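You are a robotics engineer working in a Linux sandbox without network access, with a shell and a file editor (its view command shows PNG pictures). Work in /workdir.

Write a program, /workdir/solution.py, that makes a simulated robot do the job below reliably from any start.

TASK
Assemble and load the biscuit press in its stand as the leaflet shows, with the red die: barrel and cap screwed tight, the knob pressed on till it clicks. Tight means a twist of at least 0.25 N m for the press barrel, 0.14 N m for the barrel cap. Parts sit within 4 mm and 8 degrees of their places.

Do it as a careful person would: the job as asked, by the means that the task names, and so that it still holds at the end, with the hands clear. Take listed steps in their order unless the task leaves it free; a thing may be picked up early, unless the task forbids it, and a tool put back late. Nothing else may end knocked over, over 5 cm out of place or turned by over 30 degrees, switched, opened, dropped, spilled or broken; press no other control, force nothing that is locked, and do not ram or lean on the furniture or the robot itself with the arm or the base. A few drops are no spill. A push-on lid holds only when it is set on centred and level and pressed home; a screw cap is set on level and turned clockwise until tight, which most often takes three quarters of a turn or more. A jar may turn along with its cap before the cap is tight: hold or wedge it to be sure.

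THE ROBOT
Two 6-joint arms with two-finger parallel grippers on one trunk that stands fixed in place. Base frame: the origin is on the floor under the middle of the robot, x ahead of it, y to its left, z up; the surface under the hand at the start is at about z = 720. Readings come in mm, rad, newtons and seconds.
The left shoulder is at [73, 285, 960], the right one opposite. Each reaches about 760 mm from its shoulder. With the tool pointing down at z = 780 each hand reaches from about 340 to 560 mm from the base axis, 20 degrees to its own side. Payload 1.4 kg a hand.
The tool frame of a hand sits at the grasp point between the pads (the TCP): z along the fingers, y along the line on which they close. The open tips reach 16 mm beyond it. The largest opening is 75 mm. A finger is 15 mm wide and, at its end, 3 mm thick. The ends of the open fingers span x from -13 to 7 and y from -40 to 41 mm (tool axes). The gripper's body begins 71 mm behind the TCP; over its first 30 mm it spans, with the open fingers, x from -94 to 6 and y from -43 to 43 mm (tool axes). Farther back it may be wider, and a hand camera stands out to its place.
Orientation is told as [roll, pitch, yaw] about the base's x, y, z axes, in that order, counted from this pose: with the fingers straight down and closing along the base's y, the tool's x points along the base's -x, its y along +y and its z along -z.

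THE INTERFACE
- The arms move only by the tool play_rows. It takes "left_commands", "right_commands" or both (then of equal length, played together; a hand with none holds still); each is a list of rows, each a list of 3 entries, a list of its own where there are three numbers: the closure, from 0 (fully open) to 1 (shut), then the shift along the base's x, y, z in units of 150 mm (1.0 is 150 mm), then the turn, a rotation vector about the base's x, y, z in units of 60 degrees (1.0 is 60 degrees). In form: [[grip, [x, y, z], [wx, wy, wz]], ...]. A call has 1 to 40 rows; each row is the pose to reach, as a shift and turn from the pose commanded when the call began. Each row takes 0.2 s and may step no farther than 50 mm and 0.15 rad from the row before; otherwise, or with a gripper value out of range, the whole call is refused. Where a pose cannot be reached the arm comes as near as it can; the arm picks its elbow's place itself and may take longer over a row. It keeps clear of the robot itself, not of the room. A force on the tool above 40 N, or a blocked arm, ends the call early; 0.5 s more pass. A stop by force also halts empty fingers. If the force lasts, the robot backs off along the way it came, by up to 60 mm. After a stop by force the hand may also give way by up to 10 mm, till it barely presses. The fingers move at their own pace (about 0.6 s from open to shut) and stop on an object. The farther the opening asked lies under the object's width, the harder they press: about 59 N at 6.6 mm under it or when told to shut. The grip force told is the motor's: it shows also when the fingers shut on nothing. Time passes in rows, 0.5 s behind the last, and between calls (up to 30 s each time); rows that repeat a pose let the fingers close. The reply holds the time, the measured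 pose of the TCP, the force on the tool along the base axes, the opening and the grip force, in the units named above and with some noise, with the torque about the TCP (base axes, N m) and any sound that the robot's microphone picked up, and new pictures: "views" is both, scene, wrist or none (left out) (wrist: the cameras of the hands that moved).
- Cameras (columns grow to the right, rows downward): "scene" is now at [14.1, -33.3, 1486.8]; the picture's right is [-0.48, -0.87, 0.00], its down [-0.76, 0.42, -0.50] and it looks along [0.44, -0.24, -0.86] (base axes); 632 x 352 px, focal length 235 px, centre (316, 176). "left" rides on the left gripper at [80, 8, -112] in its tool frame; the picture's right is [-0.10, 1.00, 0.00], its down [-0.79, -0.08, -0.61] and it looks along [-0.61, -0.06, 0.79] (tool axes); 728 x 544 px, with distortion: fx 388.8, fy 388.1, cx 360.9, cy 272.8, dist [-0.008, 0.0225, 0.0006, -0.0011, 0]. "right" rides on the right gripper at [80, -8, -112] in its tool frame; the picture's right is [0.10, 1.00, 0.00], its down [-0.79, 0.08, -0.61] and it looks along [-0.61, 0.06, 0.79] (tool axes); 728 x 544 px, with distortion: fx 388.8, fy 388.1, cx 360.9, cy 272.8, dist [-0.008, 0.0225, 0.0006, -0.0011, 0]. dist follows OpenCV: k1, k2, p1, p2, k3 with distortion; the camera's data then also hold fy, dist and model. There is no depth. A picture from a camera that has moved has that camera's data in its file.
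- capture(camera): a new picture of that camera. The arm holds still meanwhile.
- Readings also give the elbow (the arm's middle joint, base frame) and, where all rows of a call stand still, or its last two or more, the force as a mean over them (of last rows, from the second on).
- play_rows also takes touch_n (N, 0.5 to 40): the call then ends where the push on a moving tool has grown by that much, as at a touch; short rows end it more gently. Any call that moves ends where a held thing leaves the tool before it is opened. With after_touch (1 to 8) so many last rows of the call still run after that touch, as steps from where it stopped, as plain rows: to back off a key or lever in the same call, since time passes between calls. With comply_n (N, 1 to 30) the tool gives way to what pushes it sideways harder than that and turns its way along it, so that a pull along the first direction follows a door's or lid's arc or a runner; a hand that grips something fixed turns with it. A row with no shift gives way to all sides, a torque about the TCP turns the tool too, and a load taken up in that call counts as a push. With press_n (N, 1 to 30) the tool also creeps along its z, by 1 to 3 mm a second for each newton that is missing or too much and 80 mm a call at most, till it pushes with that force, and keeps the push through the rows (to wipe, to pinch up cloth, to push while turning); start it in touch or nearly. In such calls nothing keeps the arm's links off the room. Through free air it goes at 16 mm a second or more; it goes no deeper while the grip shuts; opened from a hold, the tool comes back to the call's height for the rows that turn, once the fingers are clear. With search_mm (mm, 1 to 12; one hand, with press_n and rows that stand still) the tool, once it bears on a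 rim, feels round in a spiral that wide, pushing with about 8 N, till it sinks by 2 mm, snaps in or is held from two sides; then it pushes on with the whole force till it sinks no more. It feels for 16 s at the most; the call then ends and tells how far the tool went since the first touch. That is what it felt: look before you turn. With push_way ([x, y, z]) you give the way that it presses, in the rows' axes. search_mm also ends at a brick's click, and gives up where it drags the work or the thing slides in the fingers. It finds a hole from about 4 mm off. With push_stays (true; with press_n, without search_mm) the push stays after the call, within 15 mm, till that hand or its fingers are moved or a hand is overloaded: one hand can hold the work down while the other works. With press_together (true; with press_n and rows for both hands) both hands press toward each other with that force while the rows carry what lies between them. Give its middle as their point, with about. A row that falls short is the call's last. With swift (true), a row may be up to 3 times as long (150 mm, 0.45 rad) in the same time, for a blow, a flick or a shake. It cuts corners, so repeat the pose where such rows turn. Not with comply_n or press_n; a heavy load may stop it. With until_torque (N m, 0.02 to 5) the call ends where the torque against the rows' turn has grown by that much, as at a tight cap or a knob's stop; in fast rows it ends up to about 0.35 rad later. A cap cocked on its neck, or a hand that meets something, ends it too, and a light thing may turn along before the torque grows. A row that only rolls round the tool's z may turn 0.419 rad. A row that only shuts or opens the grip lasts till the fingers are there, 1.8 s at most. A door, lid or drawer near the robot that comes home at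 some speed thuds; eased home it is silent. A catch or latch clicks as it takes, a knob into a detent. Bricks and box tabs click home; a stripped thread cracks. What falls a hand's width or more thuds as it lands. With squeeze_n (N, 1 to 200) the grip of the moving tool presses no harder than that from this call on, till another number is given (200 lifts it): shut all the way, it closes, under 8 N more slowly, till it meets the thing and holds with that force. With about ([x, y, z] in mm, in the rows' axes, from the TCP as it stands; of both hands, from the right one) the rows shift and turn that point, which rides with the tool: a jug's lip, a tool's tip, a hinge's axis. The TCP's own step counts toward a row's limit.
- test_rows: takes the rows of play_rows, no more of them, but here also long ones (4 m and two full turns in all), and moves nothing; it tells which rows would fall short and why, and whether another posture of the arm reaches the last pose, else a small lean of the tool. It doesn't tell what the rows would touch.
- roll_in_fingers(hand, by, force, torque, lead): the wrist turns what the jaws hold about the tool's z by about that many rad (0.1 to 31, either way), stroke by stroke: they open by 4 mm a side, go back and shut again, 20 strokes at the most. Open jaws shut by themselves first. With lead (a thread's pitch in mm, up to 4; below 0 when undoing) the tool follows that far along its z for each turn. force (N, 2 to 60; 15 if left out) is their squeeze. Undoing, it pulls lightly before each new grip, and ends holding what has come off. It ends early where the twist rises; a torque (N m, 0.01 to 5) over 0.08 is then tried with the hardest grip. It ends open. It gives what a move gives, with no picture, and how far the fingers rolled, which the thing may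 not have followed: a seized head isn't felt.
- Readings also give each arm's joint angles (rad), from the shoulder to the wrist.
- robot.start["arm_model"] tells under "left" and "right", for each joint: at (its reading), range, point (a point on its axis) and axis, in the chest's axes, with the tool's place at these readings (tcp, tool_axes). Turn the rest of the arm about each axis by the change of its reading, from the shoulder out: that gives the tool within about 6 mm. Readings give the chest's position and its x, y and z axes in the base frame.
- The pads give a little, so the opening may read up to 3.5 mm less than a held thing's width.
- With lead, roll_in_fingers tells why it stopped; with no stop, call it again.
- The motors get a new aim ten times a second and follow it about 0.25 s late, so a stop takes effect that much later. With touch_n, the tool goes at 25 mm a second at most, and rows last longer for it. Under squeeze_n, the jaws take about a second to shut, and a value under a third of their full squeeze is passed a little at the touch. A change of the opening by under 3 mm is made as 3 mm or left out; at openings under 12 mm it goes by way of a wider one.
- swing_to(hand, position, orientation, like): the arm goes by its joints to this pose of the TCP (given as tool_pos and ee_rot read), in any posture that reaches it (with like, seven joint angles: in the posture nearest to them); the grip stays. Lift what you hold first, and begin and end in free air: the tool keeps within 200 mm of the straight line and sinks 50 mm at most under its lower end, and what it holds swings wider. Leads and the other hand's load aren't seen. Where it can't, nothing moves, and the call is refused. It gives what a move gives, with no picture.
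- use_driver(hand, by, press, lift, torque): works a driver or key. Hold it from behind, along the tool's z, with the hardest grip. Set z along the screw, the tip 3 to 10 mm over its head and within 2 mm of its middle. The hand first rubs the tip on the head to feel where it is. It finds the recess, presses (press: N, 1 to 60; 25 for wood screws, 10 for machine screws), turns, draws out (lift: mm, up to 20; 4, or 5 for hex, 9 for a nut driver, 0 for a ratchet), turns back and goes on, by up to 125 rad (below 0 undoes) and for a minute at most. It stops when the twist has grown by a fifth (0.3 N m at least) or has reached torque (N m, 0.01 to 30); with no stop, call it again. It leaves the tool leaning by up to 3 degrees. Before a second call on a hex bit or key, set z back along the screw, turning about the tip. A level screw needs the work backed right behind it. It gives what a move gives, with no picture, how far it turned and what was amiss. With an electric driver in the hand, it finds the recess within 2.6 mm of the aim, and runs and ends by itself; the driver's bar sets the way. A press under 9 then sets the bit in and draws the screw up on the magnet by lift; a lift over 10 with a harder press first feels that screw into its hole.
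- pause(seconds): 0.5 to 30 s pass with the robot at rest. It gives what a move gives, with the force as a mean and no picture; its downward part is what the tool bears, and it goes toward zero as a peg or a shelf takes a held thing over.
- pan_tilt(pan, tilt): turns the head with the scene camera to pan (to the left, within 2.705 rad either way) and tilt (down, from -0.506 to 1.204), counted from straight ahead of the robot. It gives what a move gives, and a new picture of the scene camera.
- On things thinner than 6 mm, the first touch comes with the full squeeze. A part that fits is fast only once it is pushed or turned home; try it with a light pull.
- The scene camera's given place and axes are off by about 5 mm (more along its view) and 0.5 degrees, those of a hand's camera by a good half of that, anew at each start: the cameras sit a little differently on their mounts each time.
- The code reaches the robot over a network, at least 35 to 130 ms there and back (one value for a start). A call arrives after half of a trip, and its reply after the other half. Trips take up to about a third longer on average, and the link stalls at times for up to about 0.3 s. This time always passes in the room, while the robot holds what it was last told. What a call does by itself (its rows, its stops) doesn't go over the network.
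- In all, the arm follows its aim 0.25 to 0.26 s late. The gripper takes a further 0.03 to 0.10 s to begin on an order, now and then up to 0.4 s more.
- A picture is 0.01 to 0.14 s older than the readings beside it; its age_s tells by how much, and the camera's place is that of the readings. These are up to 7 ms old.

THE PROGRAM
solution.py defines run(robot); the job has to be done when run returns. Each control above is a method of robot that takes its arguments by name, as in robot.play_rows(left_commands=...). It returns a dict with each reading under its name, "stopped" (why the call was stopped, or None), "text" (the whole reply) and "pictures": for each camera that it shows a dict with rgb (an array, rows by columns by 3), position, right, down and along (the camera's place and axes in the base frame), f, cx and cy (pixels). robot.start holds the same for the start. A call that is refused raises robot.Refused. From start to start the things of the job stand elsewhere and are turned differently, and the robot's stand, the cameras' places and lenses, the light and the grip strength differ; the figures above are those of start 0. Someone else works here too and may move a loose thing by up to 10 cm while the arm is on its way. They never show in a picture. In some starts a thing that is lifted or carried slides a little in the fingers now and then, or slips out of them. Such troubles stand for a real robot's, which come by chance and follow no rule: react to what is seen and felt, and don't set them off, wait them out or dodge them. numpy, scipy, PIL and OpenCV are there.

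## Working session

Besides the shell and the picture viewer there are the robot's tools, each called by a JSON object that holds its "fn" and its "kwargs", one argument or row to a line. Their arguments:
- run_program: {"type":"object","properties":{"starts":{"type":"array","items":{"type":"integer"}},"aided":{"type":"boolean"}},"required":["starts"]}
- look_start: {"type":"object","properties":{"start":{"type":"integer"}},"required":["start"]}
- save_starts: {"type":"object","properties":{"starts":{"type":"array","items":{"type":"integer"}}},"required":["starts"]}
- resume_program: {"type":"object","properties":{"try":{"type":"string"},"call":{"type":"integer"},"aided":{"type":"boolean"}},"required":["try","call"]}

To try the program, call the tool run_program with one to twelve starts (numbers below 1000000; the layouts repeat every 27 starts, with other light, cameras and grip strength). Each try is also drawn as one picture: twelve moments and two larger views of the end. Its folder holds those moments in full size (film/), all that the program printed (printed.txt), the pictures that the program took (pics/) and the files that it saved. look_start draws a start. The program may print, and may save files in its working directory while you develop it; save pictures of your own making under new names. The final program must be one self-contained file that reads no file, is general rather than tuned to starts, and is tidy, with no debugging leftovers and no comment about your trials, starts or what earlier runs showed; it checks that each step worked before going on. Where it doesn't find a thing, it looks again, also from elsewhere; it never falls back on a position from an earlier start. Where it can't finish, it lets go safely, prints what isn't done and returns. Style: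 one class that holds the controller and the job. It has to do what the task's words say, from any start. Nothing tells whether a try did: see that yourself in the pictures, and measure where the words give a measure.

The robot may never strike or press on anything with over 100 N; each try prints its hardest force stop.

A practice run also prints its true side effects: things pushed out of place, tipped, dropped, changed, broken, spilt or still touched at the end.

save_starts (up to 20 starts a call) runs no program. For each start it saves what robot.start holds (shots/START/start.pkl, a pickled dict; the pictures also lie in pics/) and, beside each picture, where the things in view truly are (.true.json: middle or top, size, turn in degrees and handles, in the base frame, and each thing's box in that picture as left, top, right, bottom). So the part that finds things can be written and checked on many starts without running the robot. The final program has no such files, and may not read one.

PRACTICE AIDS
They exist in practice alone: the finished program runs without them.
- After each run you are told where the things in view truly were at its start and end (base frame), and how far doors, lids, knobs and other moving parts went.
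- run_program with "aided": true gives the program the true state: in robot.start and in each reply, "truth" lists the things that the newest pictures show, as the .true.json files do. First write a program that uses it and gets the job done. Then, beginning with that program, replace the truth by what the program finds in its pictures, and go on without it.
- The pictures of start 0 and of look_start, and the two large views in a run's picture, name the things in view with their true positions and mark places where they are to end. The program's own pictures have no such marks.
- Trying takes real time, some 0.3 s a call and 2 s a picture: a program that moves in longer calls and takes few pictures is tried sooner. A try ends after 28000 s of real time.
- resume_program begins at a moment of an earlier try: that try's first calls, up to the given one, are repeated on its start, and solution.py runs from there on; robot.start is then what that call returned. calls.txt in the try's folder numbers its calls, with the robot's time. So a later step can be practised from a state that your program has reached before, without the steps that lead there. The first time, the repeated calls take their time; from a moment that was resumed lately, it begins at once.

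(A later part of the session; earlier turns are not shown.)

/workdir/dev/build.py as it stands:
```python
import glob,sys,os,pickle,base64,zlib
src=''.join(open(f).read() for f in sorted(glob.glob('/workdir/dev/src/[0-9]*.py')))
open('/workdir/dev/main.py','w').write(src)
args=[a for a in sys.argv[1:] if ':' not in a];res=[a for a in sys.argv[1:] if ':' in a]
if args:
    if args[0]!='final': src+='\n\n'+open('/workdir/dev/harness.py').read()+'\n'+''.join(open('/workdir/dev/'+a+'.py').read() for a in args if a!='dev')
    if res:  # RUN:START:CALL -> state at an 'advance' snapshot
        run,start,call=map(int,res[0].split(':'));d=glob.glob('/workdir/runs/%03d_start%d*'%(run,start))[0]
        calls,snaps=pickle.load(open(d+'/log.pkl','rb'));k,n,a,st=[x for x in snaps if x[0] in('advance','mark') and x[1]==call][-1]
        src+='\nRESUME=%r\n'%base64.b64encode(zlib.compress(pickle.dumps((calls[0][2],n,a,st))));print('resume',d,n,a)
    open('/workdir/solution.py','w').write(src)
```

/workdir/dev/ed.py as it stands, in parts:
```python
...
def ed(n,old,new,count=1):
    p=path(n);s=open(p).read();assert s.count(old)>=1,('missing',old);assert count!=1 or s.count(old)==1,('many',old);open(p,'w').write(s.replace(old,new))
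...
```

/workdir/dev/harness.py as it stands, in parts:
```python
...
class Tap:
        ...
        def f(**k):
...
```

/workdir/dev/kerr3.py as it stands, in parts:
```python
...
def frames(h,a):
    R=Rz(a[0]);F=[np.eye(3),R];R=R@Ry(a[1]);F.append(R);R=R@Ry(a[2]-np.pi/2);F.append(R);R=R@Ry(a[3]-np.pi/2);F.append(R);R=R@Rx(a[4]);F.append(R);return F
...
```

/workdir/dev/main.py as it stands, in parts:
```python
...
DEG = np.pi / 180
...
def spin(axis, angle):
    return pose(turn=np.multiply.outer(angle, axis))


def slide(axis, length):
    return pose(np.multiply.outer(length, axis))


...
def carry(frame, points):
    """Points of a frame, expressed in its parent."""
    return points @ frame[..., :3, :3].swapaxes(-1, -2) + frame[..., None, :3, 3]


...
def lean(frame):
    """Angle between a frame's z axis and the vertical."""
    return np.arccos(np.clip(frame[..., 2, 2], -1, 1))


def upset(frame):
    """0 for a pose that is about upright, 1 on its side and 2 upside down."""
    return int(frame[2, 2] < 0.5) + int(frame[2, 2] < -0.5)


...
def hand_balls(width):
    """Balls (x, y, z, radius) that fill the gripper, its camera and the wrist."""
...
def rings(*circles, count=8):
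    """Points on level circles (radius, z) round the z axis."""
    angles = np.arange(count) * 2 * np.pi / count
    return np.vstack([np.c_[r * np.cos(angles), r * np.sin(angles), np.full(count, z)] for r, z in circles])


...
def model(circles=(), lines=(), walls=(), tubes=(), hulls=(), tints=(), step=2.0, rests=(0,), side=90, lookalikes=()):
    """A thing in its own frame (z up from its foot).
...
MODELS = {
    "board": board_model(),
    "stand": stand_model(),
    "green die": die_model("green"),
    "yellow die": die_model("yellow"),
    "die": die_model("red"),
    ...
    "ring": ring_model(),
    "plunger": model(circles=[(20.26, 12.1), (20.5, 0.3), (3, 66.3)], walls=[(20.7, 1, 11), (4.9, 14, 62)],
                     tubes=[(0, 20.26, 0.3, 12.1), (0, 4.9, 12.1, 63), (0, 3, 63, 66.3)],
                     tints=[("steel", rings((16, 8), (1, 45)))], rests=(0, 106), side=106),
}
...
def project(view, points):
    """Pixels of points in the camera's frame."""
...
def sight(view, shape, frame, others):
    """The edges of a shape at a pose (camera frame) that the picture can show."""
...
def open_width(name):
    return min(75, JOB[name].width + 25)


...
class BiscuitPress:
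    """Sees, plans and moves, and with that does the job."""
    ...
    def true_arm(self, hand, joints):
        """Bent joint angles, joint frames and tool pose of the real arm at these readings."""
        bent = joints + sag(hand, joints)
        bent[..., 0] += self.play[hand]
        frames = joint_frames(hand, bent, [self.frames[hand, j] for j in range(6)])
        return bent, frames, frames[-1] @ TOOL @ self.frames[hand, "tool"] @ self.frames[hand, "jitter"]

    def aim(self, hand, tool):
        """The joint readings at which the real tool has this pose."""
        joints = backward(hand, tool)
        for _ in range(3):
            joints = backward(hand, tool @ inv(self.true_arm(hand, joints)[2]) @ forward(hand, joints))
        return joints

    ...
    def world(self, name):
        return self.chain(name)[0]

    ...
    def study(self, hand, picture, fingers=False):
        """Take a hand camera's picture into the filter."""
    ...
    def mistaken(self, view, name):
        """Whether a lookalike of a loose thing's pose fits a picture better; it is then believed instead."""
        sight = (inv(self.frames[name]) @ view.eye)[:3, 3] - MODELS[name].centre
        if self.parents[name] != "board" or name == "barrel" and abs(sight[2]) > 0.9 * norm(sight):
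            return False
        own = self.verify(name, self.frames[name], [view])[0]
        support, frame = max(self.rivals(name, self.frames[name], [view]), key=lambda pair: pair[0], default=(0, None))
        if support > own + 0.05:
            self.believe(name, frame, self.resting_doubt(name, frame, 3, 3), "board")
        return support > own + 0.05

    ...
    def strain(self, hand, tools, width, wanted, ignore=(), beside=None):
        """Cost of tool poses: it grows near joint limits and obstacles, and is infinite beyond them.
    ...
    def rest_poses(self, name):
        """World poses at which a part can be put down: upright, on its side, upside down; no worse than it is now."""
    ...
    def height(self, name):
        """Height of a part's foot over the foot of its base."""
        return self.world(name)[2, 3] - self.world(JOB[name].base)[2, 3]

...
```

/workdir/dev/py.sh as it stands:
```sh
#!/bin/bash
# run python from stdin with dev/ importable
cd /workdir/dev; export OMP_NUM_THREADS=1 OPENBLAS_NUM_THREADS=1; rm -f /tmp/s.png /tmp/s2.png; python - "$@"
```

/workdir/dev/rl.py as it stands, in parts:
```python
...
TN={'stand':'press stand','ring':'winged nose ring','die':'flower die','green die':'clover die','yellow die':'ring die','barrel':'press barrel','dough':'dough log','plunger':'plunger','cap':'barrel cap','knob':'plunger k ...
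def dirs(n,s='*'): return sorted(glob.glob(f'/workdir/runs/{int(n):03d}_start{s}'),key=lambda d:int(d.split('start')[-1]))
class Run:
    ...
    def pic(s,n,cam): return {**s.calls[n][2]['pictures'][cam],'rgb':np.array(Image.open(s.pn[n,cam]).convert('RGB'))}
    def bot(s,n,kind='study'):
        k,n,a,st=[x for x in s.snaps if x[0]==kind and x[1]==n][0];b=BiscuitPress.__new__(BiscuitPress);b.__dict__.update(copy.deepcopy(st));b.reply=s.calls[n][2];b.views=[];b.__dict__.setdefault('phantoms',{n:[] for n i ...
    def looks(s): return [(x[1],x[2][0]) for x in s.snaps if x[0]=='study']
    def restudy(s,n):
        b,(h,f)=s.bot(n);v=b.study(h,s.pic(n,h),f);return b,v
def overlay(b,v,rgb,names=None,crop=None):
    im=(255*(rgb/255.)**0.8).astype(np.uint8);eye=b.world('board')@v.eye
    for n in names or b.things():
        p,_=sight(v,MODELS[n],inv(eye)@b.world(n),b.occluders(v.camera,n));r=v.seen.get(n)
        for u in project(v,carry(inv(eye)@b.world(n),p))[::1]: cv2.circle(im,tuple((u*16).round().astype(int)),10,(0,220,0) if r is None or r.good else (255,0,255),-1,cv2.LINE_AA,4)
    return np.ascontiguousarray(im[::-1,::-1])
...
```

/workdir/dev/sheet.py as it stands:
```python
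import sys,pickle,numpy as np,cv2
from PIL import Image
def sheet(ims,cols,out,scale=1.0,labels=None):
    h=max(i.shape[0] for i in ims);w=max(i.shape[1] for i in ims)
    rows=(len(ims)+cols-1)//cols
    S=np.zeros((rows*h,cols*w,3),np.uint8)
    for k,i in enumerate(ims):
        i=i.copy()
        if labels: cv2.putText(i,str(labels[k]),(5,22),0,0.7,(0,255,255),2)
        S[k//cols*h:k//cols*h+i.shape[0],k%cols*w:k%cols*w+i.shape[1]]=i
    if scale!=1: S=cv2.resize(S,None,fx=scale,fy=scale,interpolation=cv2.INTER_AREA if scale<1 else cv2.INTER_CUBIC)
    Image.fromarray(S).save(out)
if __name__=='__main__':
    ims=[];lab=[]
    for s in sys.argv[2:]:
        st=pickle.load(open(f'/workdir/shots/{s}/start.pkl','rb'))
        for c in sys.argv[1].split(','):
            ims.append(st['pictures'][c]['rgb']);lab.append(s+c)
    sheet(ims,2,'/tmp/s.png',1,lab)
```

```bash
cd /workdir/dev; cat > t_rod.py <<'E'
import re,sys
from rl import *
def th(reply):
    T={t['name']:t for t in reply.get('truth',[])} if isinstance(reply.get('truth'),list) else reply.get('truth',{})
    if 'plunger' in T and 'press barrel' in T: return T['plunger']['centre'][2]-33.15-(T['press barrel']['centre'][2]-50)
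    return np.nan
for rn in sys.argv[1].split(','):
  for d in dirs(rn):
    try: r=Run(d)
    except Exception as e: print(d,'x',e);continue
    L=open(d+'/out.txt',errors='ignore').read()
    ev=[(int(m[1]),float(m[2])) for m in re.finditer(r'#(\d+) t\d+ check_seat \w+ plunger ([\d.]+)',L)]
    out=[]
    for n,h in ev[:6]:
        s=[x for x in r.snaps if x[0]=='studied' and x[1]>n]
        if not s: continue
        k=s[0][1];b,_=r.bot(k,'studied')
        eye=b.world((_[0],'camera'));sv=(inv(b.world('plunger'))@eye)[:3,3]
        out.append('[%s%.1f>%.1f T%.1f e%.0f]'%('' if 'cap' in b.frames and b.parents['cap']=='stand' else 'pre ',h,b.height('plunger'),th(r.calls[k][2]),np.degrees(np.arctan2(sv[2]-66,norm(sv[:2])))))
    print(d.split('/')[-1],' '.join(out),flush=True)
E
./py.sh <<'E'
import sys
from rl import *
r=Run(44,110);t=r.calls[526][2]['truth'];print(type(t));print(str(t)[:900])
E
```

```text
<class 'list'>
[{'name': 'press stand', 'centre': [558.0, 150.0, 744.0], 'size': [150.0, 110.0, 28.0], 'yaw': -139.0, 'tilt': 0, 'foot_top_z': [730.0, 758.0]}, {'name': 'winged nose ring', 'centre': [558.0, 150.0, 758.0], 'size': [88.0, 58.0, 24.0], 'yaw': -139.0, 'tilt': 0, 'foot_top_z': [746.0, 770.0]}, {'name': 'flower die', 'centre': [557.0, 150.0, 754.0], 'size': [48.0, 48.0, 9.0], 'yaw': 75.0, 'tilt': 0, 'foot_top_z': [750.0, 759.0]}, {'name': 'dough log', 'centre': [557.0, 151.0, 794.0], 'size': [40.0, 40.0, 70.0], 'yaw': -133.0, 'tilt': 0, 'foot_top_z': [759.0, 829.0]}, {'name': 'plunger', 'centre': [558.0, 150.0, 878.0], 'size': [42.0, 42.0, 66.0], 'yaw': -177.0, 'tilt': 1, 'foot_top_z': [844.0, 911.0]}, {'name': 'press barrel', 'centre': [558.0, 150.0, 809.0], 'size': [54.0, 54.0, 100.0], 'yaw': -98.0, 'tilt': 0, 'foot_top_z': [759.0, 859.0]}, {'name': 'barrel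 cap', 'centre': [558.0, 150.0, 8
```

```bash
cd /workdir/dev; time ./py.sh <<'E' 2>&1 | cut -c1-250
import sys
sys.argv=['x','30,32,33,34,44,47,50']
exec(open('t_rod.py').read())
E
```

```text
030_start2 [pre 70.0>71.1 T68.9 e10] [88.0>87.0 T86.9 e42]
030_start3 [pre 70.0>69.2 T69.9 e58] [87.7>86.7 T87.9 e53]
030_start11 [pre 70.0>68.6 T69.9 e51] [86.1>86.2 T86.9 e46]
030_start12 [pre 70.0>69.0 T69.9 e57] [87.1>88.2 T87.9 e52]
030_start16 [pre 70.0>69.9 T69.9 e40] [88.7>88.2 T87.9 e27]
030_start24 [pre 70.0>70.6 T70.9 e46] [86.7>86.6 T86.9 e47]
030_start25 [pre 70.0>69.5 T68.9 e40]
030_start52 [pre 70.0>69.1 T68.9 e39]
032_start58 [pre 70.0>67.2 T69.9 e76] [87.7>87.4 T87.9 e53]
032_start59 [pre 70.0>70.4 T70.9 e46] [86.0>85.1 T83.9 e47]
032_start62 [pre 70.0>68.7 T69.9 e52] [86.0>86.0 T85.9 e46]
032_start64 [pre 70.0>69.1 T69.9 e57] [87.9>87.3 T87.9 e51]
032_start67 [pre 70.0>68.7 T69.9 e57] [85.5>85.2 T85.9 e51]
032_start76 
032_start77 [pre 70.0>69.3 T69.9 e53] [87.8>87.6 T87.9 e48]
032_start80 [pre 70.0>72.5 T72.9 e40] [86.7>85.5 T85.9 e41]
033_start54 [pre 70.0>69.5 T70.9 e52] [85.5>84.6 T84.9 e48]
033_start55 [pre 70.0>67.9 T69.9 e58] [86.2>86.1 T85.9 e45]
033_start60 [pre 70.0>69.5 T69.9 e25] [85.8>84.6 T84.9 e30]
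033_start61 [pre 70.0>70.8 T70.9 e18] [86.2>85.0 T84.9 e29]
033_start63 [pre 70.0>70.1 T71.9 e58] [87.8>74.8 T87.9 e57] [81.0>75.8 T87.9 e55] [81.9>76.0 T87.9 e55] [81.6>77.0 T87.9 e54] [81.7>77.1 T87.9 e54]
033_start68 [pre 70.0>73.2 T69.9 e26] [pre 70.0>71.2 T71.9 e57] [85.8>83.5 T83.9 e57]
033_start76 [pre 70.0>70.8 T69.9 e27] [85.8>85.2 T84.9 e42]
033_start79 [pre 70.0>71.8 T71.9 e39] [88.4>87.0 T87.9 e40]
034_start60 [pre 70.0>69.2 T68.9 e26] [88.5>86.7 T86.9 e28]
034_start63 [pre 70.0>69.6 T70.9 e59] [86.9>86.7 T86.9 e53]
034_start69 [pre 70.0>70.3 T71.9 e74] [87.4>86.5 T86.9 e54]
034_start71 [pre 70.0>70.1 T69.9 e26] [85.5>85.1 T84.9 e42]
034_start72 [pre 70.0>72.2 T73.9 e52] [85.6>84.8 T84.9 e48]
034_start73 [pre 70.0>70.2 T69.9 e-2] [87.1>86.2 T86.9 e40]
034_start74 [pre 70.0>69.6 T69.9 e38] [89.0>87.8 T87.9 e33]
034_start75 [pre 70.0>70.4 T69.9 e27] [87.8>91.6 T85.9 e28] [84.7>83.0 T78.9 e29] [86.7>82.2 T81.9 e31] [86.1>88.3 T84.9 e27] [88.0>88.0 T84.9 e-9]
034_start76 [pre 70.0>70.1 T69.9 e27] [86.2>85.4 T84.9 e42]
044_start56 [pre 70.0>71.4 T70.9 e11] [89.5>87.2 T87.9 e42]
044_start57 [pre 70.0>71.9 T72.9 e57] [85.4>84.3 T84.9 e53]
044_start65 [pre 70.0>70.4 T71.9 e52] [88.1>87.1 T87.9 e48]
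044_start66 [pre 70.0>71.1 T71.9 e57] [87.3>87.6 T87.9 e52]
044_start70 [pre 70.0>69.8 T69.9 e39] [87.3>87.2 T86.9 e28]
044_start76 [pre 70.0>70.3 T69.9 e27] [87.8>86.8 T86.9 e42]
044_start78 [pre 70.0>69.3 T68.9 e46] [88.1>87.6 T87.9 e47]
044_start110 [pre 70.0>71.1 T70.9 e12] [87.0>91.8 T85.9 e33] [87.5>82.9 T81.9 e41] [86.5>86.7 T85.9 e41]
047_start15 
047_start42 
047_start58 
047_start69 
050_start27 [pre 70.0>70.8 T71.9 e51] [87.6>92.5 T84.9 e45] [86.5>90.7 T78.9 e45] [83.9>73.7 T72.9 e48] [86.5>92.5 T85.9 e45] [85.9>90.7 T79.9 e45]
050_start30 [pre 70.0>72.1 T72.9 e58]
050_start32 [pre 70.0>69.4 T69.9 e44] [86.6>86.5 T85.9 e47]
050_start40 [pre 70.0>69.7 T70.9 e59]
050_start48 [pre 70.0>70.2 T69.9 e25] [87.0>92.5 T85.9 e28] [87.7>84.8 T80.9 e30]
050_start117 [pre 70.0>71.6 T72.9 e57]
real	0m12.702s
user	0m7.152s
sys	0m2.511s
```

```bash
cd /workdir/dev; ./py.sh <<'E' 2>&1 | cut -c1-250
from rl import *
ims=[]
for rn,st,n in((44,110,526),(34,75,None),(50,27,None),(33,63,None),(44,56,None),(50,48,None)):
    r=Run(rn,st)
    import re
    L=open(r.d+'/out.txt',errors='ignore').read()
    ev=[int(m[1]) for m in re.finditer(r'#(\d+) t\d+ check_seat \w+ plunger (8[\d.]+)',L)]
    n=[x for x in r.snaps if x[0]=='studied' and x[1]>ev[0]][0][1]
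    b,(h,eye)=r.bot(n,'studied');b0,v=r.restudy(n);v.eye=eye;rgb=r.pic(n,h)['rgb']
    o=overlay(b,v,rgb,['plunger','cap'])
    c=project(v,carry(inv(b.world('board')@eye)@b.world('plunger'),np.array([[0,0,50.]])))[0]
    cx,cy=int(727-c[0]),int(543-c[1])
    raw=np.ascontiguousarray((255*(rgb/255.)**0.8).astype(np.uint8)[::-1,::-1])
    for im in(raw,o):
        ims.append(cv2.resize(cv2.getRectSubPix(im,(150,150),(cx,cy)),None,fx=2.2,fy=2.2,interpolation=cv2.INTER_CUBIC))
sheet(ims,4,'/tmp/s.png',1.0,list(range(12)))
E
```

```text
(no output)
```

View /tmp/s.png

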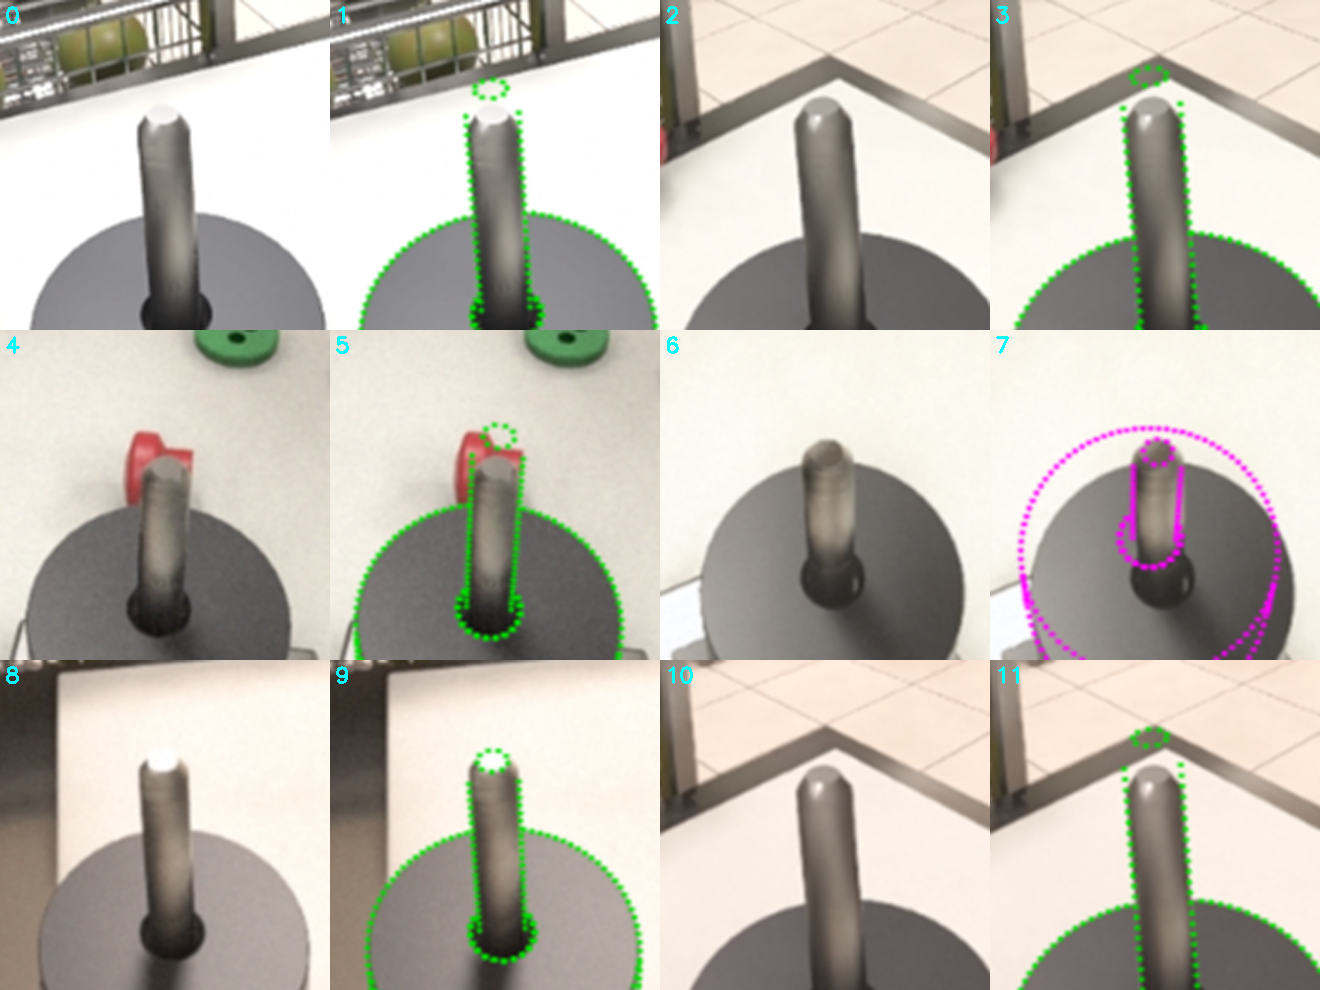

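```bash
cd /workdir/dev; cat > t_rod2.py <<'E'
import re,sys
from rl import *
import main
def th(reply):
    T={t['name']:t for t in reply.get('truth',[])}
    if 'plunger' in T and 'press barrel' in T: return T['plunger']['centre'][2]-33.15-(T['press barrel']['centre'][2]-50)
    return np.nan
old=MODELS['plunger']
def mk(k,w):
    return model(circles=[(20.26, 12.1), (20.5, 0.3)]+k*[(3, 66.3)], walls=[(20.7, 1, 11), (4.9, 14, 62)]+w,
                     tubes=[(0, 20.26, 0.3, 12.1), (0, 4.9, 12.1, 63), (0, 3, 63, 66.3)],
                     tints=[("steel", rings((16, 8), (1, 45),(0.5,62)))], rests=(0, 106), side=106)
variants={'old5':(old,5),'old2':(old,2),'old1.5':(old,1.5),'new5':(mk(1,2*[(4.6,63,63.5),(4.1,64,64.5),(3.6,65,65.5)]),5),'new2':(mk(1,2*[(4.6,63,63.5),(4.1,64,64.5),(3.6,65,65.5)]),2)}
res={k:[] for k in variants};names=[]
for rn in '32,33,34,44,50'.split(','):
  for d in dirs(rn):
    r=Run(d)
    if r.start==63 and rn=='33': continue
    L=open(d+'/out.txt',errors='ignore').read()
    ev=[(int(m[1]),float(m[2])) for m in re.finditer(r'#(\d+) t\d+ check_seat \w+ plunger (8[\d.]+)',L)]
    for n,h in ev[:1]:
        k=[x for x in r.snaps if x[0]=='studied' and x[1]>n][0][1];T=th(r.calls[k][2]);row=[]
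        for key,(m,sig) in variants.items():
            MODELS['plunger']=m
            b,(hand,f)=r.bot(k);b.__dict__.setdefault('blocked',[])
            sl=b.slots['plunger'];b.cov[sl.start+2,sl.start+2]=sig**2
            v=b.study(hand,r.pic(k,hand),f)
            row.append('%s %+.1f(%.2f)'%(key,b.height('plunger')-T,v.seen['plunger'].support if 'plunger' in v.seen else 0));res[key].append(b.height('plunger')-T)
        if max(abs(res[key][-1]) for key in res)>2: print(d.split('/')[-1],'dr %+.1f'%(h-T),' '.join(row),flush=True)
for k,v in res.items(): print(k,len(v),np.mean(v).round(2),np.std(v).round(2),np.abs(v).max().round(1))
E
time ./py.sh < t_rod2.py
```

```text
044_start110 dr +1.1 old5 +5.9(0.70) old2 +0.6(0.84) old1.5 +0.6(0.84) new5 +0.6(0.75) new2 +0.6(0.75)
050_start27 dr +2.7 old5 +7.7(0.70) old2 +2.8(0.68) old1.5 +2.8(0.65) new5 -0.2(0.69) new2 +0.3(0.71)
050_start48 dr +1.1 old5 +6.7(0.65) old2 -0.0(0.82) old1.5 +0.0(0.82) new5 -0.1(0.72) new2 -0.0(0.72)
old5 34 0.44 2.02 7.7
old2 34 0.06 0.62 2.8
old1.5 34 0.18 0.65 2.8
new5 34 -0.13 0.44 1.3
new2 34 0.07 0.49 1.6
real	0m39.169s
user	0m36.305s
sys	0m0.964s
```

```bash
cd /workdir/dev; ./py.sh <<'E'
from ed import *
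ed(2,'''    "plunger": model(circles=[(20.26, 12.1), (20.5, 0.3), (3, 66.3)], walls=[(20.7, 1, 11), (4.9, 14, 62)],
''','''    "plunger": model(circles=[(20.26, 12.1), (20.5, 0.3), (3, 66.3)],
                     walls=[(20.7, 1, 11), (4.9, 14, 62)] + 2 * [(4.6, 63, 63.5), (4.1, 64, 64.5), (3.6, 65, 65.5)],
''')
ed(5,'''        if self.parents[name] != "board" or name == "barrel" and abs(sight[2]) > 0.9 * norm(sight):
            return False
''','''        steepness = abs(sight[2]) / norm(sight)
        if self.parents[name] != "board" or name == "barrel" and steepness > 0.9 or name == "cap" and steepness < 0.4:
            return False
''')
E
python build.py >/dev/null
sed -i "s/^variants=.*/variants={'cur5':(old,5),'cur4':(old,4)}/" t_rod2.py; ./py.sh < t_rod2.py
cat > t_cmp.py <<'E'
"restudy logged looks with the current models; compare support with the logged one"
import re,sys
from rl import *
import collections
def tpos(reply,n):
    for t in reply.get('truth',[]):
        if t['name']==TN[n]: return np.array(t['centre'])
names=sys.argv[2].split(',');st=collections.defaultdict(list)
for d in dirs(sys.argv[1])[:int(sys.argv[3])]:
    r=Run(d);L=open(d+'/out.txt',errors='ignore').read()
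    logged={int(m[1]):m[2] for m in re.finditer(r'#(\d+) look \w+ (.*)',L)}
    for k,hand in r.looks():
        b,(hand,f)=r.bot(k);b1,_=r.bot(k,'studied')
        want=[n for n in names if b.parents.get(n) in (hand,'stand') and n+':' in logged.get(k,'')]
        if not want or k%3 and all(b.parents[n]=='stand' for n in want): continue
        b.__dict__.setdefault('blocked',[])
        v=b.study(hand,r.pic(k,hand),f)
        for n in want:
            s0=float(re.search(n+r':([\d.]+)',logged[k])[1]);s1=v.seen[n].support if n in v.seen else 0
            ref='stand' if b.parents[n]=='stand' else hand
            a0,a1=(inv(x.world(ref))@x.world(n) for x in (b1,b))
            dd=norm(carry(a0,MODELS[n].centre[None])-carry(a1,MODELS[n].centre[None]));da=np.degrees(np.arccos(min(1,a0[:3,2]@a1[:3,2])))
            st[n,ref=='stand'].append((s0,s1,dd,da))
            if s1<0.42 or dd>1.2 or da>2.5: print(d.split('/')[-1],k,n,ref,'%.2f>%.2f d%.1f a%.1f'%(s0,s1,dd,da),flush=True)
for k,v in st.items():
    v=np.array(v);print(k,len(v),'mean',v.mean(0).round(2).tolist(),'min',v.min(0).round(2).tolist()[:2],'max',v.max(0).round(2).tolist()[2:])
E
time ./py.sh <<'E' | tail -40
import sys
sys.argv=['x','44','cap,plunger','8']
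exec(open('t_cmp.py').read())
E
```

```text
cur5 34 -0.12 0.44 1.3
cur4 34 -0.09 0.43 1.3
044_start70 492 cap stand 0.39>0.40 d0.1 a0.2
044_start76 546 cap stand 0.36>0.36 d0.1 a0.0
('plunger', False) 24 mean [0.76, 0.76, 0.04, 0.02] min [0.51, 0.51] max [0.45, 0.1]
('cap', False) 32 mean [0.83, 0.82, 0.33, 0.25] min [0.49, 0.53] max [1.17, 1.16]
('plunger', True) 64 mean [0.66, 0.6, 0.04, 0.03] min [0.42, 0.43] max [0.28, 0.18]
('cap', True) 52 mean [0.72, 0.72, 0.04, 0.08] min [0.36, 0.36] max [0.17, 0.55]
real	0m23.772s
user	0m22.746s
sys	0m0.287s
```

```bash
cd /workdir; grep -a -n 'set_down\|did not come\|STOP\|stopped\|recover' runs/050_start32/out.txt | cut -c1-220 | head -40; for s in 117 30 48 27 40; do echo $s; grep -a -c 'did not come to rest' runs/050_start$s/out.txt; done; cat dev/x_flip.py
```

```text
105:   #168 left 38 {'until_torque': 0.2} F [0.5, 0.4, -0.2] M [0.0, -0.01, 0.05] w 53.8 9.9 | stopped in row 7 (left hand): the torque grew by the amount asked; the commanded pose is now the measured one
171:#271 t644 set_down right cap ([307.7  65.3 759.7]<90)
186:#296 t701 set_down left cap ([299.3 108.4 759.7]<90)
201:#322 t762 set_down left cap ([306.6 115.5 749.7]<180)
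216:#347 t817 set_down left cap ([306.9 105.8 759.7]<90)
231:#372 t879 set_down left cap ([306.3 115.5 749.7]<180)
246:#397 t939 set_down left cap ([309.7  46.1 759.7]<90)
297:   #502 left 38 {'until_torque': 0.2} F [1.4, 0.0, -0.3] M [0.05, 0.02, 0.0] w 57.6 11.5 | stopped in row 13 (left hand): the torque grew by the amount asked; the commanded pose is now the measured one
318:#539 t1329 set_down left knob ([307.  101.2 748.5]<90)
320:   #543 left 9 {} F [-1.7, -1.3, 0.0] M [0.23, -0.05, 0.08] w 34.8 55.8 | stops so far: 1, the hardest at 53 N stopped in row 3 (left hand): the force on the tool passed its limit at 53 N (the readings are from after
321:   #543 STOP stopped in row 3 (left hand): the force on the tool passed its limit at 53 N (the readings are from after the stop); the commanded pose is now the measured one | settle < set_down < relay < upend < <lamb
322:#543 t1345 recover stopped in row 3 (left hand): the force on the tool passed its limit at 53 N (the readings are from after the stop); the commanded pose is now the measured one
324:#545 t1350 set_down left knob
335:#566 t1398 set_down left knob ([312.9 -18.6 748.5]<90)
350:#592 t1462 set_down right knob ([ 313.8 -120.3  761.7]<156)
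381:#648 t1588 set_down left knob ([307.2 101.3 749.7]<95)
117
1
30
0
48
2
27
0
40
0

def relay(b, name, leans):
    shape = MODELS[name]; f = b.world(name); f = f @ spin(Z, np.arctan2(f[2, 1], f[2, 0]))
    picks = {h: b.pick_costs(h, name, f, grasps(name)) for h in SIDE}; best = (np.inf,)
    for k, tilt in enumerate(leans):
        for spot, yaw in product(b.free_spots(name)[:4], range(0, 360, 45)):
            turn = spin(Z, yaw * DEG) @ spin(Y, -tilt * DEG) @ pose(-shape.centre)
            at = b.world('board') @ pose(spot + (1 - carry(turn, shape.skin)[:, 2].min()) * Z) @ turn
            for h in SIDE:
                c = picks[h] + b.pick_costs(h, name, at, grasps(name), [name]).min(1, keepdims=True) + 1.5 * k
                if c.min() < best[0]: best = (c.min(), cheapest(h, f, grasps(name), c, [at]))
    if not np.isfinite(best[0]): return log('no relay')
    p = best[1]; log('relay', name, brief(p))
    if b.pick(name, p): b.set_down(p.hand, name, p.spots)
    b.lost.add(name)
def upend(b, name):
    b.refresh(name); log('UPEND', name, 'lean %.0f' % (lean(b.world(name)) / DEG), tru(b.reply, name))
    if b.parents[name] in SIDE: b.set_down(b.parents[name], name); return False
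    u = upset(b.world(name))
    if u < 2: relay(b, name, (90, 82) if u == 0 else (180, 168, 156))
    return u == 2
_plan = BiscuitPress.plan
def plan(b, name):
    p = _plan(b, name)
    if np.isfinite(p.cost): log('   PLAN', name, 'lean %.0f' % (lean(b.world(name)) / DEG), 'g %.0f' % (np.arctan2(-p.grasp[2, 0], -p.grasp[2, 2]) / DEG), 'to', [round(lean(s) / DEG) for s in p.spots[:1]], tru(b.reply, name))
    return p
BiscuitPress.plan = plan
def body(b):
    global ATTEMPTS
    b.persist(b.survey); b.persist(b.secure, 'barrel')
    for name in JOB:
        if name in ('cap', 'knob'):
            ATTEMPTS = 6
            try: b.persist(lambda: upend(b, name))
            except RuntimeError as e: log('UPEND failed', e)
            ATTEMPTS = 30; b.tried.clear(); b.phantoms[name].clear(); print('upended', name, upset(b.world(name)), tru(b.reply, name), b.robot.n)
        b.persist(b.advance, name)
    b.persist(b.withdraw); print('done')
```

```bash
cd /workdir/dev; cat > t_spot.py <<'E'
import re,sys
from rl import *
import main
def gap(b,hand,name,spot):
    tool=spot@inv(b.frames[name]);balls=hand_balls(open_width(name));_,fr,_=b.true_arm(hand,b.aim(hand,tool))
    p=carry(tool,balls[:,:3]);z=p[:,2]-balls[:,3]-730;body=balls[:,2]<-30
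    return '%.0f/%.0f jaw%.0f lean%.0f'%(z[body].min(),z[~body].min(),np.degrees(np.arcsin(abs(tool[2,1]))),lean(spot)/DEG)
orig=BiscuitPress.choose_spot
def variant(jaw,tiltcost):
  def choose_spot(self, hand, name, wanted):
    turns = spin(Z, np.arange(-4, 5) * 3 * DEG if name == "ring" else np.arange(72) * 5 * DEG)
    choices = filter(None, (wanted, self.rest_poses(name), [self.origin]))
    for spots in choices:
        best=(np.inf,None)
        for tilt in np.array([0, 8, -8, 16, -16]) * DEG:
            flat = np.vstack([spot @ turns for spot in spots])
            leaning = flat @ spin(self.frames[name][1, :3], tilt)
            lowest = carry(np.array([flat, leaning]), MODELS[name].skin)[..., 2].min(-1)
            options = slide(Z, lowest[0] - lowest[1]) @ leaning
            tools = options @ inv(self.frames[name])
            cost = sum(self.strain(hand, slide(Z, height) @ tools, open_width(name), 16, [name]) for height in (tiltcost[1], 25))+jaw*abs(tools[:,2,1])+tiltcost[0]*abs(tilt)
            if cost.min()<best[0]: best=(cost.min(),options[cost.argmin()])
        if best[1] is not None: return best[1]
  return choose_spot
for rn in sys.argv[1].split(','):
  for d in dirs(rn):
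    r=Run(d);L=open(d+'/out.txt',errors='ignore').read()
    for m in re.finditer(r'#(\d+) t\d+ set_down (\w+) (\w+)(.*)',L):
        n,hand,name=int(m[1]),m[2],m[3]
        k=[x for x in r.snaps if x[0]=='studied' and x[1]<=n][-1][1];b,_=r.bot(k,'studied');b.__dict__.setdefault('blocked',[])
        if b.parents[name]!=hand: continue
        w=re.search(r'<(\d+)',m[4]);wanted=[]
        if w:
            c=np.array(re.search(r'\[(.*?)\]',m[4])[1].split(),float)
            rp=b.rest_poses(name)
            if int(w[1])>45 and upset(b.world(name))==0: continue
            cand=[p for p in rp if abs(lean(p)/DEG-int(w[1]))<8]
            if not cand: continue
            wanted=[min(cand,key=lambda p:norm(p[:3,3]-c))]
        try: out=[gap(b,hand,name,f(b,hand,name,wanted)) for f in (orig,variant(3,(1e3,4)),variant(3,(12,4)),variant(3,(12,0)))]
        except Exception as e: out=[repr(e)]
        print(d.split('/')[-1],n,name,w and w[1],' | '.join(out),flush=True)
E
time ./py.sh <<'E' | tail -70
import sys
sys.argv=['x','50,44']
exec(open('t_spot.py').read())
E
```

```text
050_start27 103 barrel 90 63/20 jaw0 lean90 | 63/20 jaw0 lean90 | 63/20 jaw0 lean90 | 63/20 jaw0 lean90
050_start27 1309 knob 0 16/14 jaw0 lean0 | 16/14 jaw0 lean0 | 16/14 jaw0 lean0 | 16/14 jaw0 lean0
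050_start30 541 cap None 54/10 jaw0 lean0 | 54/10 jaw0 lean0 | 54/10 jaw0 lean0 | 54/10 jaw0 lean0
050_start30 651 cap None 49/6 jaw1 lean0 | 49/6 jaw1 lean0 | 49/6 jaw1 lean0 | 49/6 jaw1 lean0
050_start30 767 cap None 49/5 jaw0 lean0 | 49/5 jaw0 lean0 | 49/5 jaw0 lean0 | 49/5 jaw0 lean0
050_start30 887 cap None 47/3 jaw0 lean0 | 47/3 jaw0 lean0 | 47/3 jaw0 lean0 | 47/3 jaw0 lean0
050_start30 1011 cap None 44/1 jaw0 lean0 | 44/1 jaw0 lean0 | 44/1 jaw0 lean0 | 44/1 jaw0 lean0
050_start30 1133 cap None 46/2 jaw0 lean0 | 46/2 jaw0 lean0 | 46/2 jaw0 lean0 | 46/2 jaw0 lean0
050_start30 1257 cap None 45/2 jaw0 lean0 | 45/2 jaw0 lean0 | 45/2 jaw0 lean0 | 45/2 jaw0 lean0
050_start30 1451 cap None 48/4 jaw0 lean0 | 48/4 jaw0 lean0 | 48/4 jaw0 lean0 | 48/4 jaw0 lean0
050_start30 1591 cap None 48/4 jaw0 lean0 | 48/4 jaw0 lean0 | 48/4 jaw0 lean0 | 48/4 jaw0 lean0
050_start30 1714 cap None 46/3 jaw1 lean0 | 46/3 jaw1 lean0 | 46/3 jaw1 lean0 | 46/3 jaw1 lean0
050_start30 1896 cap None 47/3 jaw0 lean0 | 47/3 jaw0 lean0 | 47/3 jaw0 lean0 | 47/3 jaw0 lean0
050_start30 2020 cap None 48/4 jaw0 lean0 | 48/4 jaw0 lean0 | 48/4 jaw0 lean0 | 48/4 jaw0 lean0
050_start32 545 knob None 39/11 jaw0 lean0 | 39/11 jaw0 lean0 | 39/11 jaw0 lean0 | 39/11 jaw0 lean0
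050_start32 648 knob 95 9/8 jaw0 lean95 | 9/8 jaw0 lean95 | 9/8 jaw0 lean95 | 5/6 jaw5 lean95
050_start40 38 barrel 90 60/18 jaw0 lean90 | 60/18 jaw0 lean90 | 60/18 jaw0 lean90 | 60/18 jaw0 lean90
050_start48 646 knob None 36/8 jaw1 lean0 | 36/8 jaw1 lean0 | 36/8 jaw1 lean0 | 36/8 jaw1 lean0
050_start48 678 knob None 37/12 jaw0 lean0 | 37/12 jaw0 lean0 | 37/12 jaw0 lean0 | 37/12 jaw0 lean0
050_start117 92 barrel 90 66/22 jaw0 lean90 | 66/22 jaw0 lean90 | 66/22 jaw0 lean90 | 66/22 jaw0 lean90
050_start117 295 cap None 33/9 jaw0 lean0 | 33/9 jaw0 lean0 | 33/9 jaw0 lean0 | 33/9 jaw0 lean0
050_start117 520 cap None 46/2 jaw0 lean0 | 46/2 jaw0 lean0 | 46/2 jaw0 lean0 | 46/2 jaw0 lean0
050_start117 646 cap None 46/2 jaw0 lean0 | 46/2 jaw0 lean0 | 46/2 jaw0 lean0 | 46/2 jaw0 lean0
050_start117 761 cap None 46/2 jaw1 lean0 | 46/2 jaw1 lean0 | 46/2 jaw1 lean0 | 46/2 jaw1 lean0
050_start117 871 cap None 49/5 jaw1 lean0 | 49/5 jaw1 lean0 | 49/5 jaw1 lean0 | 49/5 jaw1 lean0
050_start117 992 cap None 48/4 jaw1 lean0 | 48/4 jaw1 lean0 | 48/4 jaw1 lean0 | 48/4 jaw1 lean0
050_start117 1105 cap None 48/4 jaw1 lean0 | 48/4 jaw1 lean0 | 48/4 jaw1 lean0 | 48/4 jaw1 lean0
050_start117 1218 cap None 47/3 jaw1 lean0 | 47/3 jaw1 lean0 | 47/3 jaw1 lean0 | 47/3 jaw1 lean0
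050_start117 1335 cap None 47/3 jaw1 lean0 | 47/3 jaw1 lean0 | 47/3 jaw1 lean0 | 47/3 jaw1 lean0
050_start117 1444 cap None 48/4 jaw0 lean0 | 48/4 jaw0 lean0 | 48/4 jaw0 lean0 | 48/4 jaw0 lean0
050_start117 1558 cap None 47/4 jaw1 lean0 | 47/4 jaw1 lean0 | 47/4 jaw1 lean0 | 47/4 jaw1 lean0
050_start117 1668 cap None 49/5 jaw0 lean0 | 49/5 jaw0 lean0 | 49/5 jaw0 lean0 | 49/5 jaw0 lean0
050_start117 1782 cap None 47/3 jaw0 lean0 | 47/3 jaw0 lean0 | 47/3 jaw0 lean0 | 47/3 jaw0 lean0
050_start117 1900 cap None 47/3 jaw0 lean0 | 47/3 jaw0 lean0 | 47/3 jaw0 lean0 | 47/3 jaw0 lean0
050_start117 2010 cap None 48/4 jaw1 lean0 | 48/4 jaw1 lean0 | 48/4 jaw1 lean0 | 48/4 jaw1 lean0
050_start117 2127 cap None 46/3 jaw0 lean0 | 46/3 jaw0 lean0 | 46/3 jaw0 lean0 | 46/3 jaw0 lean0
044_start66 35 barrel 0 28/43 jaw0 lean0 | 28/43 jaw0 lean0 | 28/43 jaw0 lean0 | 28/43 jaw0 lean0
044_start70 37 barrel 0 54/43 jaw1 lean0 | 54/43 jaw1 lean0 | 54/43 jaw1 lean0 | 54/43 jaw1 lean0
044_start76 132 barrel 0 13/37 jaw1 lean0 | 13/37 jaw1 lean0 | 13/37 jaw1 lean0 | 13/37 jaw1 lean0
044_start76 220 barrel 0 33/5 jaw23 lean90 | 42/18 jaw2 lean90 | 42/18 jaw2 lean90 | 42/18 jaw2 lean90
044_start76 621 knob 0 -2/15 jaw0 lean0 | -2/15 jaw0 lean0 | -2/15 jaw0 lean0 | -2/15 jaw0 lean0
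044_start78 36 barrel 0 11/47 jaw0 lean0 | 11/47 jaw0 lean0 | 11/47 jaw0 lean0 | 11/47 jaw0 lean0
044_start110 604 knob 0 11/8 jaw1 lean0 | 11/8 jaw1 lean0 | 11/8 jaw1 lean0 | 11/8 jaw1 lean0
real	2m26.119s
user	2m21.363s
sys	0m0.765s
```

```bash
cd /workdir; for f in runs/0[2345]*/out.txt; do grep -a -n 'recover.*left the tool' $f | while IFS=: read n rest; do p=$(head -n $n $f | grep -a ' pick \| insert ' | tail -1 | cut -c1-40); a=$(tail -n +$n $f | grep -a -m1 ' find ' | cut -c1-150); echo "$(basename $(dirname $f)) L$n | $p | $a"; done; done; grep -a -l 'left the tool' runs/0{35,36,49}*/printed.txt
```

```text
024_start10 L34 |    #36 STOP stopped in row 24 (left hand | #44 t92 find ring 2 views 0.55 -> True 2.9s
025_start10 L82 |    #113 STOP stopped in row 12 (right ha | #121 t277 find barrel 2 views 0.55 -> True 4.2s
025_start10 L183 |    #280 STOP stopped in row 12 (right ha | #288 t709 find plunger 2 views 0.55 -> True 0.6s
025_start17 L138 |    #228 STOP stopped in row 4 (left hand | #237 t596 find dough 2 views 0.55 -> True 1.9s
025_start17 L152 |    #248 STOP stopped in row 4 (left hand | #257 t647 find dough 2 views 0.55 -> True 2.3s
025_start17 L166 |    #268 STOP stopped in row 4 (left hand | #277 t698 find dough 2 views 0.55 -> True 2.2s
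025_start18 L67 |    #162 STOP stopped in row 4 (right han | #171 t356 find ring 2 views 0.55 -> True 3.3s
025_start19 L134 |    #199 STOP stopped in row 8 (left hand | #207 t500 find dough 2 views 0.55 -> True 2.5s
025_start5 L167 |    #336 STOP stopped in row 4 (right han | #344 t806 find dough 2 views 0.55 -> False 1.1s
028_start2 L86 |    #129 STOP stopped in row 1 (left hand | #137 t312 find barrel 2 views 0.55 -> True 4.7s
028_start21 L106 |    #209 STOP stopped in row 9 (right han | #217 t452 find barrel 2 views 0.55 -> True 3.8s
028_start4 L163 |    #286 STOP stopped in row 4 (right han | #294 t647 find dough 2 views 0.55 -> True 2.2s
029_start12 L142 |    #219 STOP stopped in row 1 (right han | #227 t527 find dough 2 views 0.55 -> True 0.4s
029_start12 L156 |    #237 STOP stopped in row 1 (right han | #259 t581 find dough 2 views 0.55 -> False 1.7s
029_start12 L166 |    #251 STOP stopped in row 1 (right han | #259 t581 find dough 2 views 0.55 -> False 1.7s
029_start12 L187 |    #285 STOP stopped in row 1 (right han | 
029_start12 L196 |    #297 STOP stopped in row 1 (right han | 
029_start16 L209 |    #521 STOP stopped in row 1 (right han | #562 t1144 find dough 2 views 0.55 -> False 1.3s
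029_start16 L219 |    #535 STOP stopped in row 1 (right han | #562 t1144 find dough 2 views 0.55 -> False 1.3s
029_start16 L229 |    #549 STOP stopped in row 1 (right han | #562 t1144 find dough 2 views 0.55 -> False 1.3s
029_start17 L146 |    #241 STOP stopped in row 1 (left hand | #250 t625 find dough 2 views 0.55 -> True 1.7s
029_start17 L160 |    #260 STOP stopped in row 1 (left hand | #269 t669 find dough 2 views 0.55 -> True 2.0s
029_start17 L251 |    #448 STOP stopped in row 7 (right han | #456 t1056 find plunger 2 views 0.55 -> True 0.4s
029_start25 L136 |    #227 STOP stopped in row 1 (right han | #235 t567 find dough 2 views 0.55 -> True 0.5s
029_start25 L149 |    #243 STOP stopped in row 1 (right han | #253 t609 find dough 2 views 0.55 -> False 2.5s
029_start25 L173 |    #275 STOP stopped in row 1 (right han | #285 t680 find dough 2 views 0.55 -> False 2.4s
029_start25 L201 |    #311 STOP stopped in row 21 (right ha | #319 t750 find dough 2 views 0.55 -> False 2.2s
029_start25 L223 |    #343 STOP stopped in row 1 (right han | #352 t818 find dough 2 views 0.55 -> False 2.0s
029_start25 L244 |    #377 STOP stopped in row 1 (right han | #388 t894 find dough 2 views 0.55 -> False 1.7s
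029_start52 L155 |    #356 STOP stopped in row 1 (right han | #877 t1790 find stand 2 views 0.55 -> True 3.2s
033_start55 L33 | #24 t46 pick barrel R{hand=left cost=10. | #45 t112 find barrel 2 views 0.55 -> True 2.5s
033_start68 L33 | #24 t47 pick barrel R{hand=right cost=6. | #46 t126 find barrel 2 views 0.55 -> True 3.0s
034_start71 L133 |    #222 STOP stopped in row 4 (left hand | #231 t562 find dough 2 views 0.55 -> True 1.8s
034_start71 L160 |    #260 STOP stopped in row 4 (right han | #269 t659 find dough 2 views 0.55 -> False 1.9s
034_start76 L273 | #469 t1126 pick knob R{hand=right cost=1 | #490 t1182 find knob 2 views 0.55 -> False 1.5s
044_start76 L84 | #120 t288 pick barrel R{hand=right cost= | #141 t342 find barrel 2 views 0.55 -> True 3.1s
050_start117 L215 | #332 t773 pick cap R{hand=right cost=3.6 | #353 t822 find cap 2 views 0.55 -> True 0.5s
050_start117 L350 | #667 t1420 insert right cap | #770 t1617 find cap 2 views 0.55 -> True 0.3s
050_start117 L487 | #1128 t2254 insert right cap | #1228 t2437 find cap 2 views 0.55 -> True 0.5s
050_start27 L99 |    #126 STOP stopped in row 20 (left han | #134 t295 find barrel 2 views 0.55 -> True 4.8s
050_start27 L687 | #1297 t2877 pick knob R{hand=right cost= | #1319 t2932 find knob 2 views 0.55 -> True 4.3s
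050_start30 L391 | #789 t1650 insert right cap | #897 t1853 find cap 2 views 0.55 -> True 0.6s
050_start30 L566 |    #1472 STOP stopped in row 4 (right ha | #1481 t2926 find cap 2 views 0.55 -> True 0.5s
050_start30 L727 | #1918 t3724 insert right cap | #2029 t3933 find cap 2 views 0.55 -> True 0.5s
050_start40 L326 | #532 t1305 pick knob R{hand=right cost=3 | #553 t1351 find knob 2 views 0.55 -> False 2.5s
runs/049_start116/printed.txt
runs/049_start117/printed.txt
runs/049_start119/printed.txt
```

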